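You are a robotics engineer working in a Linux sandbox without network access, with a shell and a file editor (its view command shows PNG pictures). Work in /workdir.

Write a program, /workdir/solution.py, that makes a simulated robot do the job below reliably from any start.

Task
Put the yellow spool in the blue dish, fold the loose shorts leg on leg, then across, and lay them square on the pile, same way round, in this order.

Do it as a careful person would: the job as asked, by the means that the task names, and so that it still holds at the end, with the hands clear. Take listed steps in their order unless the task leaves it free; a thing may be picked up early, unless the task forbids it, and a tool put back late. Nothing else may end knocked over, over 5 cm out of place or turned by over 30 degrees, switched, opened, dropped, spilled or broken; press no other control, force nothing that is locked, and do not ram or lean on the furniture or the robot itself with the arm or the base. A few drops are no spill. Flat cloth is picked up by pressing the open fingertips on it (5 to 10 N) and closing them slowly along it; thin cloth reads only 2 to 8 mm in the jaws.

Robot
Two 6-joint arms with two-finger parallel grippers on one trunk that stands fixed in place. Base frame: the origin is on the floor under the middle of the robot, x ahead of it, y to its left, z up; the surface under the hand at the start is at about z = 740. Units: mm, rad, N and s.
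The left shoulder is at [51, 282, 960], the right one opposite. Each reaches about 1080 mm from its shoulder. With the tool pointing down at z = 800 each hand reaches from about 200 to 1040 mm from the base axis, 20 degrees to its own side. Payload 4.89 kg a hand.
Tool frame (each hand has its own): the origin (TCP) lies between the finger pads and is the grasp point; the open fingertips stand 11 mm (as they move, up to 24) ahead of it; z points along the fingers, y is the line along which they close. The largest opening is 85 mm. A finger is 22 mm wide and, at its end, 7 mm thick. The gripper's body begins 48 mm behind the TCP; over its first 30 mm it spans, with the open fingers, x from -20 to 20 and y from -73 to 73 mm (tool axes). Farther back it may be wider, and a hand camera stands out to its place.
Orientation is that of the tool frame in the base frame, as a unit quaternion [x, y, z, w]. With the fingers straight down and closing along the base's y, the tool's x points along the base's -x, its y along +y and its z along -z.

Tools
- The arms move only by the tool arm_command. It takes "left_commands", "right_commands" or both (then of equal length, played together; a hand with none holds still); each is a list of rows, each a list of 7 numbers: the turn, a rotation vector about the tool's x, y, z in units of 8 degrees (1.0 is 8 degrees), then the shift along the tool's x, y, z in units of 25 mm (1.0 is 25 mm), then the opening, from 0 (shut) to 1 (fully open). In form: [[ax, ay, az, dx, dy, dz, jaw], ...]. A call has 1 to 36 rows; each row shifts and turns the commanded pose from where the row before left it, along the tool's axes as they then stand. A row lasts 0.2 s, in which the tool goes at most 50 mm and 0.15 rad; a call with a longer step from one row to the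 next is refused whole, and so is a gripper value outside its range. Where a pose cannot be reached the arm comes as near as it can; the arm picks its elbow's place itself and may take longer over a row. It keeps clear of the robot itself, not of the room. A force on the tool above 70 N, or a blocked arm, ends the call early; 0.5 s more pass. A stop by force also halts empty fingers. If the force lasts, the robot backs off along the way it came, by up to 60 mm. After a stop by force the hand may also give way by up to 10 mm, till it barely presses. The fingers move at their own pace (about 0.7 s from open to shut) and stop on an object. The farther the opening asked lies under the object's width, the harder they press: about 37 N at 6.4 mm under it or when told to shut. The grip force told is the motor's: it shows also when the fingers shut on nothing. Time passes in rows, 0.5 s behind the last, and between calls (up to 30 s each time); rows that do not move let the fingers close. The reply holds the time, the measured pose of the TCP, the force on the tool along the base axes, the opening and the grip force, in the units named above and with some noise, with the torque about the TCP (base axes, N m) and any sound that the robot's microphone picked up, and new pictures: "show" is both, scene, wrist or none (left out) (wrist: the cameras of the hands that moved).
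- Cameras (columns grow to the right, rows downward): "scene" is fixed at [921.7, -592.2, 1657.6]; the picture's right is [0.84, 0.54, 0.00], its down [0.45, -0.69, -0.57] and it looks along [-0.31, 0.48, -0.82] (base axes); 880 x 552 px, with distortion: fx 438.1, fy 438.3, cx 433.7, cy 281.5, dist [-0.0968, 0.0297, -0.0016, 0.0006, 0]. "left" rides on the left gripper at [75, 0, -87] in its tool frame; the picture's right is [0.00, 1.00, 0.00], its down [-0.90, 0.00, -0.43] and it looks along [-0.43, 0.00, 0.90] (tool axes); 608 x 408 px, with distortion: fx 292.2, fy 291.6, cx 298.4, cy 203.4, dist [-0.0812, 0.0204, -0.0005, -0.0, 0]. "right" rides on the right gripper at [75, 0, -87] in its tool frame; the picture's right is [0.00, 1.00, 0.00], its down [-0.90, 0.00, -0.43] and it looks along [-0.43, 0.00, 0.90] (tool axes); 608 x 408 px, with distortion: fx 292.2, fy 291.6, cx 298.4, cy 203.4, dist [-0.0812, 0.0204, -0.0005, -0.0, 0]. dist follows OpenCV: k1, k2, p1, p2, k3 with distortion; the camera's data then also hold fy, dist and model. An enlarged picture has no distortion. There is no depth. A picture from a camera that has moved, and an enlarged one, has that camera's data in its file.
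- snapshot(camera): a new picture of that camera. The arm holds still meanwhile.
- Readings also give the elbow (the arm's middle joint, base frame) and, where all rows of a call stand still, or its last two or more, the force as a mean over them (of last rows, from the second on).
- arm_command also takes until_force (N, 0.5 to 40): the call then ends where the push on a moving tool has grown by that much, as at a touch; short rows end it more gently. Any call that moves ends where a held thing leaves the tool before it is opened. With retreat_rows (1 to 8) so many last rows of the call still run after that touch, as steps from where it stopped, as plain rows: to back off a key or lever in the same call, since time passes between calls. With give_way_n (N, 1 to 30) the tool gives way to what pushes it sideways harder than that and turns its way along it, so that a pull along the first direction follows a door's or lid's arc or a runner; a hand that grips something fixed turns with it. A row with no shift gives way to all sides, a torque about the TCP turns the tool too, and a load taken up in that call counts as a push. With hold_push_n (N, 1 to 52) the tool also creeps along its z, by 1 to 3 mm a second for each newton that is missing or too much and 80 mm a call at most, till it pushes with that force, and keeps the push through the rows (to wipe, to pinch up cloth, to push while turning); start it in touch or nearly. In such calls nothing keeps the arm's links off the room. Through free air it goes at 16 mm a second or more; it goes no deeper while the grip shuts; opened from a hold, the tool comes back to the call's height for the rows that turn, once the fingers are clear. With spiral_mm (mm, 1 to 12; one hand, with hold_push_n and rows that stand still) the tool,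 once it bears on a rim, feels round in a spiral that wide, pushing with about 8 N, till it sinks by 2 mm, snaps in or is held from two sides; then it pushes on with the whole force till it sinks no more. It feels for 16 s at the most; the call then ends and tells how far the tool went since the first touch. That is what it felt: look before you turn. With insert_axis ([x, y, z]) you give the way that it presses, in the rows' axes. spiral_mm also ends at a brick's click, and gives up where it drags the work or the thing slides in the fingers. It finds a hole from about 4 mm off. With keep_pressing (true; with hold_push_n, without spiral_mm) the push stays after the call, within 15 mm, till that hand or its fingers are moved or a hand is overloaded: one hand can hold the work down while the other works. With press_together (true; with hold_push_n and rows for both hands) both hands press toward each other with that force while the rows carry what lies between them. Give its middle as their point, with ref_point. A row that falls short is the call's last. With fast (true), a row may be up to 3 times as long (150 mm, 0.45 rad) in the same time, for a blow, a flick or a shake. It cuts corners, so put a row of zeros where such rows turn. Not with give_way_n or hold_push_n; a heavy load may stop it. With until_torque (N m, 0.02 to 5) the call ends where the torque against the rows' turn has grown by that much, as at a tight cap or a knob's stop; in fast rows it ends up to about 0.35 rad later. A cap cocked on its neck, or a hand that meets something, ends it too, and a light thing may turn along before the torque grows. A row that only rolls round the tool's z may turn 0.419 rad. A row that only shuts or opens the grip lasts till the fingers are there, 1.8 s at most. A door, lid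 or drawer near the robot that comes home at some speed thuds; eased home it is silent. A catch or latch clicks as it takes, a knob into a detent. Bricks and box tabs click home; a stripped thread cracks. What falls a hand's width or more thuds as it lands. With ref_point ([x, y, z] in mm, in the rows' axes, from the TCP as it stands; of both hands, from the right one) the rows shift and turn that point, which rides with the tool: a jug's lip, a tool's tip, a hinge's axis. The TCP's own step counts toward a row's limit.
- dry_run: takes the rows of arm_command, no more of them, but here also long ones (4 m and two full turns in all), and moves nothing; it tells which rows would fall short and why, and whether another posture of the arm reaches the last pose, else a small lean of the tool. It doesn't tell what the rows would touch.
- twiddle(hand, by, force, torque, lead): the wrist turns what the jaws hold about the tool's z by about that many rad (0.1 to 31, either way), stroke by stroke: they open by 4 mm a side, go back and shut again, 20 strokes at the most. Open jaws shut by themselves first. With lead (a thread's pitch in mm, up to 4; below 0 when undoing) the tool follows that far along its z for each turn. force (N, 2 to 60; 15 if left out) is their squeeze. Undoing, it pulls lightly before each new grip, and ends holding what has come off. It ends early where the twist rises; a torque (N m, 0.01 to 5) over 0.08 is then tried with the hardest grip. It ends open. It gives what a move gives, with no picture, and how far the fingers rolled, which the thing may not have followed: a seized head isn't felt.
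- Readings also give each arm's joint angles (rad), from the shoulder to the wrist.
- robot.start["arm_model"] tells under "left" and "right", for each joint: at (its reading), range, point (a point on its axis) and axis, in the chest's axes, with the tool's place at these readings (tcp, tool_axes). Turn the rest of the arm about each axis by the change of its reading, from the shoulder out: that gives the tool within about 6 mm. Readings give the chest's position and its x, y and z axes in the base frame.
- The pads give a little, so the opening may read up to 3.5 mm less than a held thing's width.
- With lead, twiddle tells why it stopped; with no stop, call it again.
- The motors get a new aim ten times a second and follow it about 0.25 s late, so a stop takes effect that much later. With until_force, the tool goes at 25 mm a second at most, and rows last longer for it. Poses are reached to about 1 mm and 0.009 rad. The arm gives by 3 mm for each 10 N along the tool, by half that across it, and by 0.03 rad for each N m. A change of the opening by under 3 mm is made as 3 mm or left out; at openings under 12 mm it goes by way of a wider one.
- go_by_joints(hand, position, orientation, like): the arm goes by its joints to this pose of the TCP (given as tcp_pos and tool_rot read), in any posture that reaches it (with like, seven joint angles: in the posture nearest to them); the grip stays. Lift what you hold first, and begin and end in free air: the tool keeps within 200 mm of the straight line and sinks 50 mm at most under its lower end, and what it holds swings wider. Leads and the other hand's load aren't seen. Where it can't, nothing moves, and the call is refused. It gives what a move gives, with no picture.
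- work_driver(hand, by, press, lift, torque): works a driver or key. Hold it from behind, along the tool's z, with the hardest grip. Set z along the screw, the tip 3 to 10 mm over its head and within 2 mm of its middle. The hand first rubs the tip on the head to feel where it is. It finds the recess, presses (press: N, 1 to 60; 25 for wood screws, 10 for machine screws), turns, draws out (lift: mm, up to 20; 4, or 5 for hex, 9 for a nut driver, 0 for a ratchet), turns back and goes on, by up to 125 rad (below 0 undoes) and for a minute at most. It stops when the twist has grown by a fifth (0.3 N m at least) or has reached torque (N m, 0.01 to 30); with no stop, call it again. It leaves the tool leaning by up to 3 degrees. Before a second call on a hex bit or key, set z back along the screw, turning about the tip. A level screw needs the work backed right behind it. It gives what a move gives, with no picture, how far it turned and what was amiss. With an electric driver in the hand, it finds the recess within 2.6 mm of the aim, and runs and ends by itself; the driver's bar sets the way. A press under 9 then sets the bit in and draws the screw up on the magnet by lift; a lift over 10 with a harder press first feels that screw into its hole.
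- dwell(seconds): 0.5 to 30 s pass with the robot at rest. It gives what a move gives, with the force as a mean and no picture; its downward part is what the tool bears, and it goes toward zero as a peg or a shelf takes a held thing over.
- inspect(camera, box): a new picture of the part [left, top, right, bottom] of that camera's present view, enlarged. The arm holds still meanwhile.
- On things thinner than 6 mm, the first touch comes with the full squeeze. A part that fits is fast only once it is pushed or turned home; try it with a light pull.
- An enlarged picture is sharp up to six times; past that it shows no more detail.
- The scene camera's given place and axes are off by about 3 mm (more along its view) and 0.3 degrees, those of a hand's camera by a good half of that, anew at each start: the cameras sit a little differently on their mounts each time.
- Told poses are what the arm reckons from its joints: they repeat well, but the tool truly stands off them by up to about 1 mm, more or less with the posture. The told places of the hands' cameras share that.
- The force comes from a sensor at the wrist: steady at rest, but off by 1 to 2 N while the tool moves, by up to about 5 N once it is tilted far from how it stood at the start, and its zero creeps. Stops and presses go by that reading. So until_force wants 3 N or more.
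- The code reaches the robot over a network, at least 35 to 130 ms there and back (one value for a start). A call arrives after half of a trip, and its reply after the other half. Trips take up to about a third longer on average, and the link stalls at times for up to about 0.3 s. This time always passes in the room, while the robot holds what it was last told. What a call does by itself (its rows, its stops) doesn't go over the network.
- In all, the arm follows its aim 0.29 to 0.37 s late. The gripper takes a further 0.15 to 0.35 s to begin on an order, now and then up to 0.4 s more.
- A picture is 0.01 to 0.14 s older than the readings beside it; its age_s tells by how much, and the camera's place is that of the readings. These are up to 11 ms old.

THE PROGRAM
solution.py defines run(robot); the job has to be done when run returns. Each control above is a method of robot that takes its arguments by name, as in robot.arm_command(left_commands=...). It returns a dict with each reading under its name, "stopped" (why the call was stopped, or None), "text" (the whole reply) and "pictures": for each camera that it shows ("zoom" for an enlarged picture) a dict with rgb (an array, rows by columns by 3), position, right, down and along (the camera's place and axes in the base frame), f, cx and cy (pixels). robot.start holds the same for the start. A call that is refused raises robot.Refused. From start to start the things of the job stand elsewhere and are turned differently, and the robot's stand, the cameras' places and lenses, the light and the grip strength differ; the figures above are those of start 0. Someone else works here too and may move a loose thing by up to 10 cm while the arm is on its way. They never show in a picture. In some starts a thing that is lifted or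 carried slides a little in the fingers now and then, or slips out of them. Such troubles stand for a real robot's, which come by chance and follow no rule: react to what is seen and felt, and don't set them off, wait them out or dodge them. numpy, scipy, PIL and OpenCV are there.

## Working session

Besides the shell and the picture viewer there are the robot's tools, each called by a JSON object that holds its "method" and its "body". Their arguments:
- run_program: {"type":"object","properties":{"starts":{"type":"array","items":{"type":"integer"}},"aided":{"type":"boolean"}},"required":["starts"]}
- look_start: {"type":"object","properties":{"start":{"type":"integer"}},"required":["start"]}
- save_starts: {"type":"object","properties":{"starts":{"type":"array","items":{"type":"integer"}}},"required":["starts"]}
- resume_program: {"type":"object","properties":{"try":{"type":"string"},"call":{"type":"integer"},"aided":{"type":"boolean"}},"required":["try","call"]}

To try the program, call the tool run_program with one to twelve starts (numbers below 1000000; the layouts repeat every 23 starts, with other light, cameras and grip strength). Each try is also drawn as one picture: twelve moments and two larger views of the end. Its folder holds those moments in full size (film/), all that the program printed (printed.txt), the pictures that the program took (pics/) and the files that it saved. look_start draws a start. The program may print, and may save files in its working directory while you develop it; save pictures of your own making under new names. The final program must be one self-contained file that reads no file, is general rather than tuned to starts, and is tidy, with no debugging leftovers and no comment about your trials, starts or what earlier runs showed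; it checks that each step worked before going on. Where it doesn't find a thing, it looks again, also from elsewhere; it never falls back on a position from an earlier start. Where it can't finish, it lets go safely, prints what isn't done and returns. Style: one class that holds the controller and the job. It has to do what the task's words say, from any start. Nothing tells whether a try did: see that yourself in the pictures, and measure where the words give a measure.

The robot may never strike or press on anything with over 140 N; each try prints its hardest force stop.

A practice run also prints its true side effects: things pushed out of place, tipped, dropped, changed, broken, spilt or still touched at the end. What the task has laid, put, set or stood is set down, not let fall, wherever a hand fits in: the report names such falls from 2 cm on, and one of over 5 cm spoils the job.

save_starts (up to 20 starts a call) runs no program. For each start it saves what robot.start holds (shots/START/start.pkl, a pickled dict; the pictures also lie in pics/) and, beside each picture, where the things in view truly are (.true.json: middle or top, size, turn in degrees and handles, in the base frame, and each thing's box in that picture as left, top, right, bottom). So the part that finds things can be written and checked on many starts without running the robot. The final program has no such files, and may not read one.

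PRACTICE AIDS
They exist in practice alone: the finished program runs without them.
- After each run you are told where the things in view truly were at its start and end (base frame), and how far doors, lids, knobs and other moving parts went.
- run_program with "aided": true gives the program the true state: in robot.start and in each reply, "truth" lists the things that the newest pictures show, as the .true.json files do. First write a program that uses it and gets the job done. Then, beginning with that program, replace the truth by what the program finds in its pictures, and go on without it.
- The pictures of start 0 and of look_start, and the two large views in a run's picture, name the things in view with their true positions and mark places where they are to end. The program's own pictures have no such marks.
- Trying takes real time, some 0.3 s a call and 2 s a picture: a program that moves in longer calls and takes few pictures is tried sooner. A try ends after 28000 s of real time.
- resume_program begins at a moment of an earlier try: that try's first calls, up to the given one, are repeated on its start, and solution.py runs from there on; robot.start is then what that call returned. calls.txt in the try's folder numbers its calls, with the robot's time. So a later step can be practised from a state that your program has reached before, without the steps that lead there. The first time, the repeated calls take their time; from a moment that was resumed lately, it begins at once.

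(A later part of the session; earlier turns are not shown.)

View /workdir/v/s.jpg

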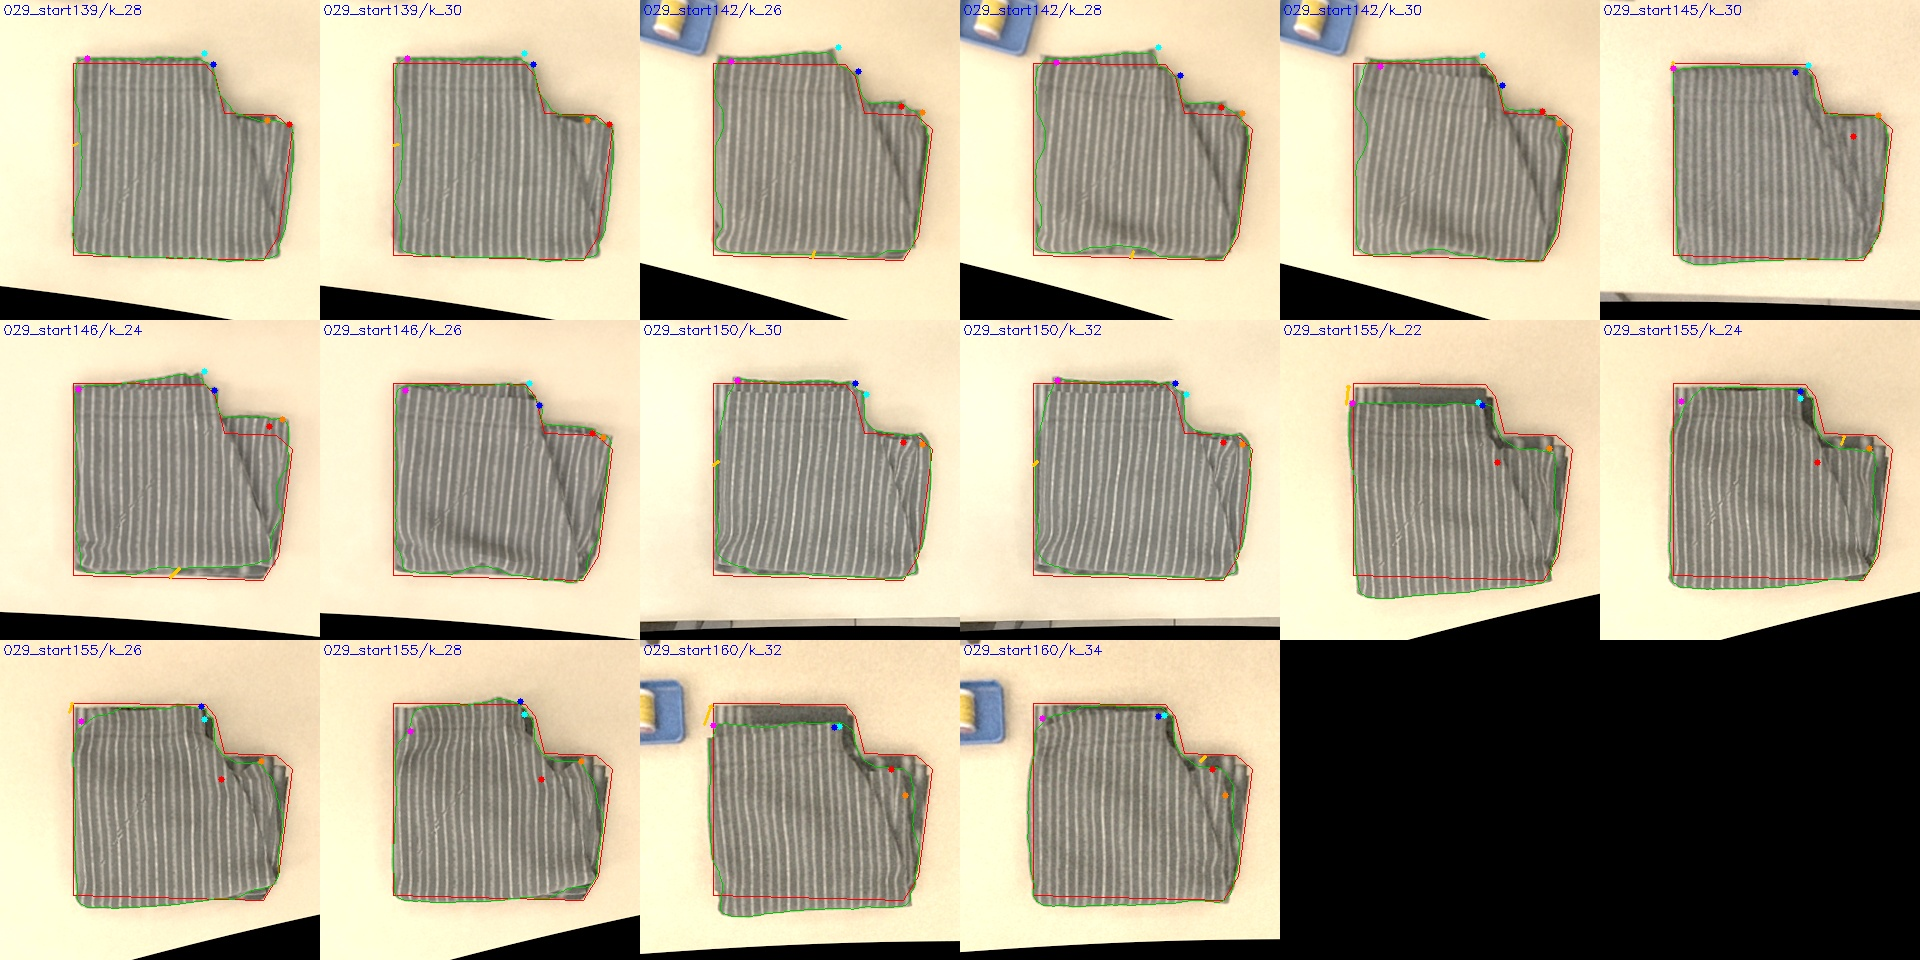

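```bash
cd /workdir; wc -l job.py dev.py; sed -n 1,470p job.py
```

```text
 1337 job.py
   72 dev.py
 1409 total
"""Puts the spool in the dish, spreads the loose shorts, folds them twice and lays them on the pile."""
import contextlib
import itertools
import math

import cv2
import numpy as np
from scipy import ndimage
from scipy.spatial import cKDTree
from scipy.spatial.transform import Rotation

HANDS = ("left", "right")
OTHER = {"left": "right", "right": "left"}
SIDE = {"left": 1.0, "right": -1.0}
UP = np.array([0.0, 0.0, 1.0])

# The robot, in mm.
TOOL_DOWN = np.diag([-1.0, 1.0, -1.0])
FULL_GAP = 85.0
TIP_OPEN, TIP_SHUT = 11.0, 24.0
CAMERA_AT = np.array([75.0, 0.0, -87.0])
LINK_RADII = np.repeat([62.0, 62, 48, 46, 46, 44, 28, 25, 26], 7)
FINGER_LINK = np.repeat(np.arange(9), 7) == 7
ARM_ROOM = 32.0
STEP, BRISK = 48.0, 80.0
PINCH_PUSH = 8.0

# The things, in mm.
TABLE_TOP = 740.0
SPOOL_WIDTH = 35.0
TWO_LEGS = 3.05
PILE_HEIGHT = 32.0
# Outlines of the shorts with the waist's middle at the origin and the legs along x: one outer seam,
# the spread pair, the pair folded leg on leg. Last the folded pair, from the corner where both folds meet.
OUTER_SEAM = np.array([(0, 178), (48, 182), (100, 205), (160, 232), (220, 248), (280, 256), (295, 268), (380, 274), (462, 276)], float)
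SPREAD = np.vstack([OUTER_SEAM[::-1], OUTER_SEAM * (1, -1)])
HALVED = np.vstack([(0, -2), (278, 0), (300, 10), (458, 13), (478, 275), OUTER_SEAM[-2::-1]])
FOLDED = np.array([(0, 0), (-7, -262), (25, -282), (172, -301), (192, -280), (194, -208), (245, -196), (262, -182), (264, 0)], float)
FOLDED_MIDDLE = np.array([120.0, -138.0])
# Places on the folded pair's rim by which it can be drawn, and the headings in which they face.
HANDLES = (((0, 0), 135), ((-3, -135), 180), ((0, -270), -135), ((100, -292), -90), ((185, -290), -45), ((192, -235), -20),
           ((264, 0), 45), ((150, 0), 90))
WAIST, CROSS_FOLD, FOLDED_LENGTH = 356.0, 279.0, 264.0
SEAM = float(np.linalg.norm(OUTER_SEAM[-1] - OUTER_SEAM[0]))
LOOSE, LAID_BY_WAIST, FOLDED_ONCE, FOLDED_TWICE, ON_PILE = range(5)

# The top view in which the table is charted.
CELL = 2.0
MAP_X, MAP_Y = (100.0, 1260.0), (-1360.0, 900.0)
GRID = np.dstack(np.meshgrid(np.arange(*MAP_X, CELL), np.arange(*MAP_Y, CELL), indexing="ij"))


def unit(v):
    v = np.asarray(v, float)
    return v / max(np.linalg.norm(v), 1e-9)


def dist(a, b):
    return float(np.linalg.norm(np.asarray(a, float) - np.asarray(b, float)))


def heading(v):
    return math.degrees(math.atan2(v[1], v[0]))


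def direction(angle):
    return np.array([math.cos(math.radians(angle)), math.sin(math.radians(angle))])


def left_of(v):
    return np.array([-v[1], v[0]])


def wrap(angle, period=360.0):
    return (angle + period / 2) % period - period / 2


def turn(axis, angle):
    return Rotation.from_rotvec(unit(axis) * math.radians(angle)).as_matrix()


def at(xy, z):
    return np.array([xy[0], xy[1], z], float)


def placed(points, origin, angle):
    """Points of a flat shape, turned by the angle and moved to the origin."""
    along = direction(angle)
    return np.asarray(origin) + np.asarray(points, float) @ np.array([along, left_of(along)])


def local(points, origin, angle):
    """The inverse of placed."""
    return placed(np.asarray(points) - origin, (0, 0), -angle)


def tool(yaw, lean=0.0, toward=0.0):
    """Fingers down and camera looking along yaw, with the fingertips leaning toward a heading."""
    return turn(at(direction(toward - 90), 0), lean) @ turn(UP, yaw) @ TOOL_DOWN


def yaw_of(rot):
    return heading(rot[:, 1]) - 90


def cell(p):
    return (np.asarray(p, float)[..., :2] - (MAP_X[0], MAP_Y[0])) / CELL


def world(c):
    return np.asarray(c, float) * CELL + (MAP_X[0], MAP_Y[0])


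def sample(layer, points):
    """The values of a top view layer at these places."""
    index = np.clip(np.round(cell(points)).astype(int), 0, np.array(layer.shape[:2]) - 1)
    return layer[index[..., 0], index[..., 1]]


def morph(mask, operation, radius):
    size = 2 * int(round(radius / CELL)) + 1
    return cv2.morphologyEx(mask.astype(np.uint8), operation, cv2.getStructuringElement(cv2.MORPH_ELLIPSE, (size, size))) > 0


def blur(layer, mm):
    return cv2.GaussianBlur(layer.astype(np.float32), (0, 0), mm / CELL)


def lightness(view):
    return np.log(view["tint"].mean(2) + 0.02)


def filled(polygon):
    mask = np.zeros(GRID.shape[:2], np.uint8)
    cv2.fillPoly(mask, [np.int32(np.round(cell(polygon)[:, ::-1] * 16))], 1, shift=4)
    return mask > 0


def area_of(mask):
    return mask.sum() * CELL ** 2


def distance_to(mask):
    return cv2.distanceTransform((~mask).astype(np.uint8), cv2.DIST_L2, 5) * CELL


def blobs(mask, least):
    """The connected parts of at least this area, largest first."""
    labels, _ = ndimage.label(mask)
    areas = np.bincount(labels.ravel())[1:] * CELL ** 2
    return [labels == i + 1 for i in np.argsort(-areas) if areas[i] >= least]


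def bridged(mask, radius):
    """The silhouette with every gap filled into which a disc of this radius does not fit."""
    return distance_to(distance_to(mask) > radius) > radius


def resampled(polygon, step):
    """Evenly spaced points round a closed polygon."""
    closed = np.vstack([polygon, polygon[:1]])
    run = np.r_[0, np.cumsum(np.linalg.norm(np.diff(closed, axis=0), axis=1))]
    marks = np.arange(0, run[-1], step)
    return np.c_[np.interp(marks, run, closed[:, 0]), np.interp(marks, run, closed[:, 1])]


def covering(shape):
    """Points on a shape's rim and within it."""
    rim = resampled(shape, 50)
    return np.vstack([rim, (rim[::2] + rim.mean(0)) / 2, (3 * rim + rim.mean(0)) / 4])


def outline(mask):
    """The rim of a blob, anticlockwise, a point every 4 mm."""
    contour = max(cv2.findContours(mask.astype(np.uint8), cv2.RETR_EXTERNAL, cv2.CHAIN_APPROX_NONE)[0], key=len)
    rim = ndimage.gaussian_filter1d(world(contour[:, 0, ::-1]), 1.5, axis=0, mode="wrap")
    ahead = np.roll(rim, -1, axis=0)
    return resampled(rim if np.sum(rim[:, 0] * ahead[:, 1] - rim[:, 1] * ahead[:, 0]) > 0 else rim[::-1], 4.0)


def tangents(rim, reach=3):
    step = np.roll(rim, -reach, axis=0) - np.roll(rim, reach, axis=0)
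    return step / np.maximum(np.linalg.norm(step, axis=1, keepdims=True), 1e-9)


def corners_of(rim, least=38.0):
    """The rim's outward corners, as (index, degrees of turn, direction into the blob)."""
    before, after = rim - np.roll(rim, 8, axis=0), np.roll(rim, -8, axis=0) - rim
    bend = wrap(np.degrees(np.arctan2(after[:, 1], after[:, 0]) - np.arctan2(before[:, 1], before[:, 0])))
    peaks = np.where((bend == ndimage.maximum_filter1d(bend, 13, mode="wrap")) & (bend > least))[0]
    return [(i, bend[i], unit(unit(after[i]) - unit(before[i]))) for i in peaks]


def project(pic, points):
    offset = np.asarray(points, np.float32) - np.float32(pic["position"])
    depth = offset @ np.float32(pic["along"])
    x, y = (np.clip(offset @ np.float32(pic[axis]) / np.maximum(depth, 1.0), -2.2, 2.2) for axis in ("right", "down"))
    k1, k2, p1, p2, k3 = (float(k) for k in pic.get("dist", np.zeros(5)))
    r2 = x * x + y * y
    radial = 1 + r2 * (k1 + r2 * (k2 + r2 * k3))
    u = pic["f"] * (x * radial + 2 * p1 * x * y + p2 * (r2 + 2 * x * x)) + pic["cx"]
    v = pic.get("fy", pic["f"]) * (y * radial + p1 * (r2 + 2 * y * y) + 2 * p2 * x * y) + pic["cy"]
    return u, v, depth


def back_project(pic, pixels, z):
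    """Where the rays through these pixels meet the height z."""
    lens = np.array([[pic["f"], 0, pic["cx"]], [0, pic.get("fy", pic["f"]), pic["cy"]], [0, 0, 1]])
    flat = cv2.undistortPoints(np.asarray(pixels, float).reshape(-1, 1, 2), lens, np.asarray(pic.get("dist", np.zeros(5)), float))[:, 0]
    rays = flat[:, :1] * pic["right"] + flat[:, 1:] * pic["down"] + pic["along"]
    return pic["position"] + rays * ((z - pic["position"][2]) / rays[:, 2:])


class Job:
    """The controller and the job. A step that goes wrong raises RuntimeError, and the job looks again."""

    def __init__(self, robot):
        self.robot = robot
        self.state = dict(robot.start)
        self.arms = {h: self.measure_arm(self.model()[h]) for h in HANDS}
        self.aim = {h: self.measured(h) for h in HANDS}
        self.jaw = {h: 0.0 if self.state[h + "_gripper_force"] > 10 else min(1.0, self.gap(h) / FULL_GAP) for h in HANDS}
        self.table = None
        self.wall = math.inf
        self.target = None
        self.dish = None
        self.pile = None
        self.pile_view = None
        self.bare_pile = None
        self.room = None
        self.shorts_at = None
        self.shakes = 0
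        self.lays = 0
        self.fresh_starts = 0
        self.stage = LOOSE
        self.neat = False

    def model(self):  #DEV
        return self.robot.start["arm_model"]  #DEV

    # ---------------------------------------------------------------- the arms' geometry

    def measure_arm(self, model):
        arm = {name: np.array(value, float) for name, value in model.items()}
        point, axis = arm["point"], arm["axis"]
        arm["chest"] = np.array(self.state["chest position"], float)
        arm["base"] = point[0] + arm["chest"]
        arm["offset"] = float((point[5] - point[0]) @ axis[1])
        arm["upper"] = np.linalg.norm(np.cross(point[3] - point[1], axis[1]))
        arm["fore"] = np.linalg.norm(np.cross(point[4] - point[3], axis[1]))
        arm["wrist"] = np.linalg.norm(np.cross(point[6] - point[5], axis[6]))
        arm["hand"] = abs(float((arm["tcp"] - point[5]) @ axis[6]))
        return arm

    def joints(self, h):
        """The places of an arm's joints at its present angles."""
        arm = self.arms[h]
        rot, shift, places = np.eye(3), arm["chest"], []
        for point, axis, angle in zip(arm["point"], arm["axis"], np.array(self.state[h + "_joint angles"]) - arm["at"]):
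            places.append(rot @ point + shift)
            step = Rotation.from_rotvec(axis * angle).as_matrix()
            rot, shift = rot @ step, shift + rot @ (point - step @ point)
        return places

    def posture(self, h, pos, rot, limit=0.985):
        """Balls that fill the arm's links at this pose, or None where it is out of reach or meets the table or the wall."""
        arm, z = self.arms[h], rot[:, 2]
        wrist = pos - arm["hand"] * z - arm["base"]
        radius = math.hypot(wrist[0], wrist[1])
        if radius < abs(arm["offset"]) + 45:
            return None
        out = at(direction(heading(wrist) - math.degrees(math.asin(arm["offset"] / radius))), 0)
        link = unit((z @ out) * UP - z[2] * out)
        cuff = wrist - arm["wrist"] * link
        span = math.hypot(cuff @ out, cuff[2])
        if not 0.16 < span / (arm["upper"] + arm["fore"]) < limit or rot[:, 0] @ link > 0.95:
            return None
        rise = math.atan2(cuff[2], cuff @ out) + math.acos((span ** 2 + arm["upper"] ** 2 - arm["fore"] ** 2) / (2 * span * arm["upper"]))
        elbow = arm["upper"] * (math.cos(rise) * out + math.sin(rise) * UP)
        inward, tip, across = at(left_of(out), 0) * arm["offset"], pos - arm["base"], 40 * rot[:, 1]
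        ends = np.array([(inward, elbow + inward), (elbow + inward, elbow), (elbow, cuff - inward), (cuff - 1.4 * inward, cuff),
                         (cuff - 55 * link, wrist), (wrist - 55 * z, tip - 90 * z), (tip - 50 * z - across, tip - 50 * z + across),
                         (tip - 50 * z, tip), (tip - 90 * z, tip + rot @ CAMERA_AT)])
        balls = arm["base"] + (ends[:, :1] + (ends[:, 1:] - ends[:, :1]) * np.linspace(0, 1, 7)[:, None]).reshape(-1, 3)
        free = ((balls[:, 2] - LINK_RADII > TABLE_TOP - 3) | FINGER_LINK) & (balls[:, 0] + LINK_RADII < self.wall)
        return balls if free.all() else None

    @staticmethod
    def apart(balls, others, room=ARM_ROOM):
        return (np.linalg.norm(balls[:, None] - others, axis=2) - LINK_RADII[:, None] - LINK_RADII).min() > room

    def outward(self, h, p):
        return heading(np.asarray(p)[:2] - self.arms[h]["base"][:2])

    def reach_for(self, h, p, yaw=None, jaw=None):
        """The most upright pose at p with about this yaw, or None."""
        out = self.outward(h, p)
        yaw = out if yaw is None else out + np.clip(wrap(yaw - out), -110, 110)
        for lean in range(0, 85, 4):
            rot = tool(yaw, lean, out)
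            if self.posture(h, p, rot, 0.972) is not None:
                return p, rot, jaw
        return None

    # ---------------------------------------------------------------- moving

    def measured(self, h):
        return np.array(self.state[h + "_tcp_pos"], float), Rotation.from_quat(self.state[h + "_tool_rot"]).as_matrix()

    def pos(self, h):
        return self.aim[h][0].copy()

    def gap(self, h):
        return self.state[h + "_finger_gap"]

    def tracks(self, legs, start=None):
        """Rows of (position, rotation, jaw) for both hands. A leg maps hands to such a triple, in which None keeps
        a part as it is; its "step" is the most mm in a row, and its "rows" the least number of rows."""
        now = {h: (*(start or self.aim)[h][:2], self.jaw[h]) for h in HANDS}
        tracks = {h: [] for h in HANDS}
        for leg in legs:
            goal = {h: tuple(old if new is None else new for old, new in zip(now[h], (*leg.get(h, ()), None, None, None))) for h in HANDS}
            spin = {h: Rotation.from_matrix(now[h][1].T @ goal[h][1]).as_rotvec() for h in HANDS}
            step = leg.get("step", STEP)
            needs = [(dist(goal[h][0], now[h][0]) / step, np.linalg.norm(spin[h]) / (0.145 * max(1, step / STEP))) for h in HANDS]
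            count = max(leg.get("rows", 1), math.ceil(np.max(needs)))
            shares = np.arange(1, count + 1) / count
            for h in HANDS:
                (p, rot, jaw), (q, _, new_jaw) = now[h], goal[h]
                turns = Rotation.from_rotvec(np.outer(shares, spin[h])).as_matrix()
                tracks[h] += [(p + t * (q - p), rot @ step, jaw + t * (new_jaw - jaw)) for t, step in zip(shares, turns)]
            now = goal
        return tracks

    def feasible(self, legs, start=None):
        """Whether the arms reach all along these legs and keep apart."""
        if any(pose is None for leg in legs for pose in leg.values()):
            return False
        tracks = self.tracks(legs, start)
        for row in list(zip(*tracks.values()))[::-1]:
            balls = [self.posture(h, p, rot, 0.994) for h, (p, rot, _) in zip(HANDS, row)]
            if balls[0] is None or balls[1] is None or not self.apart(*balls):
                return False
        return True

    def move(self, *legs, **options):
        """Plays the legs. Returns whether a touch that was asked for ended them."""
        if any(pose is None for leg in legs for pose in leg.values()):
            raise RuntimeError("a place is out of reach")
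        tracks = {h: track for h, track in self.tracks(legs).items() if any(h in leg for leg in legs)}
        if any(leg.get("step", STEP) > STEP for leg in legs):
            options["fast"] = True
        for first in range(0, max(map(len, tracks.values())), 36):
            commands = {}
            for h, track in tracks.items():
                (p, rot), rows = self.aim[h], []
                for q, new_rot, jaw in track[first:first + 36]:
                    spin = np.degrees(Rotation.from_matrix(rot.T @ new_rot).as_rotvec()) / 8
                    rows.append([float(v) for v in (*spin, *rot.T @ (q - p) / 25, np.clip(jaw, 0, 1))])
                    p, rot, self.jaw[h] = q, new_rot, jaw
                commands[h + "_commands"], self.aim[h] = rows, (p, rot)
            try:
                self.state.update(self.robot.arm_command(**commands, **options))
            except self.robot.Refused as refusal:
                raise RuntimeError(f"a move was refused: {refusal}") from refusal
            stopped = self.state["stopped"]
            miss = max(dist(self.measured(h)[0], self.pos(h)) for h in tracks)
            self.log_move(commands, options, miss)  #DEV
            if stopped or miss > 12 or "hold_push_n" in options or "out of reach" in self.state["text"]:
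                self.aim.update({h: self.measured(h) for h in tracks})
            if stopped and "until_force" in options:
                return True
            if stopped or (miss > 30 and "hold_push_n" not in options):
                raise RuntimeError(stopped or "a hand fell short")
        return False

    def rest_pose(self, h):
        return np.array([430.0, SIDE[h] * 520, TABLE_TOP + 400]), tool(0)

    def travel(self, goals):
        """Takes empty hands through free air to these poses, one by way of its rest pose where the arms would meet."""
        rests = {h: self.rest_pose(h) for h in goals}
        ways = [[goals]]
        for h in goals:
            others = {o: pose for o, pose in goals.items() if o != h}
            ways += [[{h: goals[h]}, goals], [{h: rests[h], **others}, goals], [{h: rests[h]}, {h: rests[h], **others}, goals]]
        ways += [[rests, goals]] + [[rests, {h: goals[h]}, goals] for h in goals]
        self.move(*next((legs for legs in ways if self.feasible(legs)), [rests, goals]))

    def raised(self, hands, by):
        return {h: (self.pos(h) + by * UP,) for h in hands}

    # ---------------------------------------------------------------- seeing

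    def picture(self, h):
        reply = self.robot.snapshot(camera=h)
        self.truth = reply.get("truth")  #DEV
        pic = dict(reply["pictures"][h])
        pic["clear"] = self.clear_pixels(h, pic)
        rgb = cv2.GaussianBlur(pic["rgb"].astype(np.float32), (0, 0), 0.7)
        some = rgb[::3, ::3][pic["clear"][::3, ::3]]
        warmth = some[:, 0] - some[:, 2]
        wood = np.median(some[warmth > 0.75 * np.percentile(warmth, 90)], axis=0)
        pic["tint"], pic["warmth"] = rgb / wood, (rgb[..., 0] - rgb[..., 2]) / (wood[0] - wood[2])
        return pic

    def clear_pixels(self, camera, pic):
        """The pixels that the robot itself does not fill."""
        hidden = np.zeros(pic["rgb"].shape[:2], np.uint8)
        for h in HANDS:
            joints, (tcp, rot) = self.joints(h), self.measured(h)
            y, z, half = rot[:, 1], rot[:, 2], self.gap(h) / 2
            links = [(joints[0], joints[3], 85), (joints[3], joints[4], 70)]
            if h == camera:
                tip = TIP_SHUT + 3 if half < 38 else TIP_OPEN + 4
                finger = list(itertools.product((-14, 14), (half - 3, half + 13), (tip, -25)))
                knuckle = [(x, *yz) for x in (-18, 18) for yz in ((half + 4, -15), (half + 28, -15), (80, -48), (half / 2 + 8, -60), (80, -60))]
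                for part, side in itertools.product((finger, knuckle), (-1, 1)):
                    u, v, _ = project(pic, tcp + np.array(part) * (1, side, 1) @ rot.T)
                    cv2.fillConvexPoly(hidden, cv2.convexHull(np.int32(np.c_[u, v])), 1)
            else:
                links += [(joints[4], joints[5], 70), (joints[5], joints[6] - 100 * z, 70), (joints[6] - 110 * z, tcp - 80 * z, 60),
                          (tcp - 70 * z - 45 * y, tcp - 70 * z + 45 * y, 35), (tcp - 90 * z, tcp + rot @ CAMERA_AT, 35)]
                links += [(tcp - 60 * z + side * 45 * y, tcp + 10 * z + side * (half + 6) * y, 20) for side in (-1, 1)]
            for start, end, radius in links:
                for u, v, depth in zip(*project(pic, np.linspace(start, end, 14))):
                    slant = 1 + ((u - pic["cx"]) ** 2 + (v - pic["cy"]) ** 2) / pic["f"] ** 2 / 2
                    if depth > 40 and slant < 3:
                        cv2.circle(hidden, (int(u), int(v)), int(radius * slant * pic["f"] / depth), 1, -1)
        hidden[:2], hidden[int(len(hidden) * 0.96):], hidden[:, :2], hidden[:, -2:] = 1, 1, 1, 1
        return hidden == 0

    def chart(self, pics, height=4.0):
        """The top view at this height over the table: tint and warmth, both 1 on bare wood, and what was seen."""
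        points = np.dstack([GRID, np.full(GRID.shape[:2], TABLE_TOP + height)])
        tint, warmth = np.ones(GRID.shape[:2] + (3,), np.float32), np.ones(GRID.shape[:2], np.float32)
        best = np.full(GRID.shape[:2], np.inf, np.float32)
        for pic in pics:
            u, v, depth = (a.astype(np.float32) for a in project(pic, points))
            cost = np.hypot(1.5 * np.linalg.norm(GRID - pic["position"][:2], axis=2), pic["position"][2] - TABLE_TOP)
            use = (cv2.remap(pic["clear"].astype(np.uint8), u, v, cv2.INTER_NEAREST) > 0) & (depth > 30) & (cost < best)
            tint[use], warmth[use] = (cv2.remap(pic[layer], u, v, cv2.INTER_LINEAR)[use] for layer in ("tint", "warmth"))
            best[use] = cost[use]
        return {"tint": tint, "warmth": warmth, "seen": np.isfinite(best)}

    def view_pose(self, h, target, height, back=0.0):
        """An open-handed pose whose camera has the target in the middle of what the fingers leave free."""
        target = np.asarray(target, float)
        for back in np.arange(back, 600, 20.0):
            eye = at(target - back * direction(self.outward(h, target)), TABLE_TOP + height)
            ray = unit(at(target, TABLE_TOP) - eye)
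            side = unit(np.array([0.0, 1.0, 0.0]) - ray * ray[1])
            rot = np.column_stack([np.cross(side, ray), side, ray]) @ turn([0, 1, 0], 10)
            if self.posture(h, eye - rot @ CAMERA_AT, rot, 0.975) is not None:
                return eye - rot @ CAMERA_AT, rot, 1.0
        return (*self.rest_pose(h), 1.0)

    def look_from(self, targets, height):
        self.travel({h: self.view_pose(h, target, height) for h, target in targets.items()})
        return [self.picture(h) for h in targets]

    def on_table(self, points, margin=0.0):
        return np.all((points > self.table[0] + margin) & (points < self.table[1] - margin), axis=-1)

    def cloth_in(self, view):
        tint = view["tint"]
        grey = view["seen"] & (view["warmth"] < 0.42) & (tint.mean(2) < 0.85) & self.on_table(GRID, 6)
        blue = morph((tint[..., 2] > 2.6 * tint[..., 0]) & (tint[..., 2] > 0.4), cv2.MORPH_OPEN, 4)
        grey &= ~morph(blue, cv2.MORPH_DILATE, 14)
        return morph(morph(grey, cv2.MORPH_OPEN, 2), cv2.MORPH_CLOSE, 3)
```

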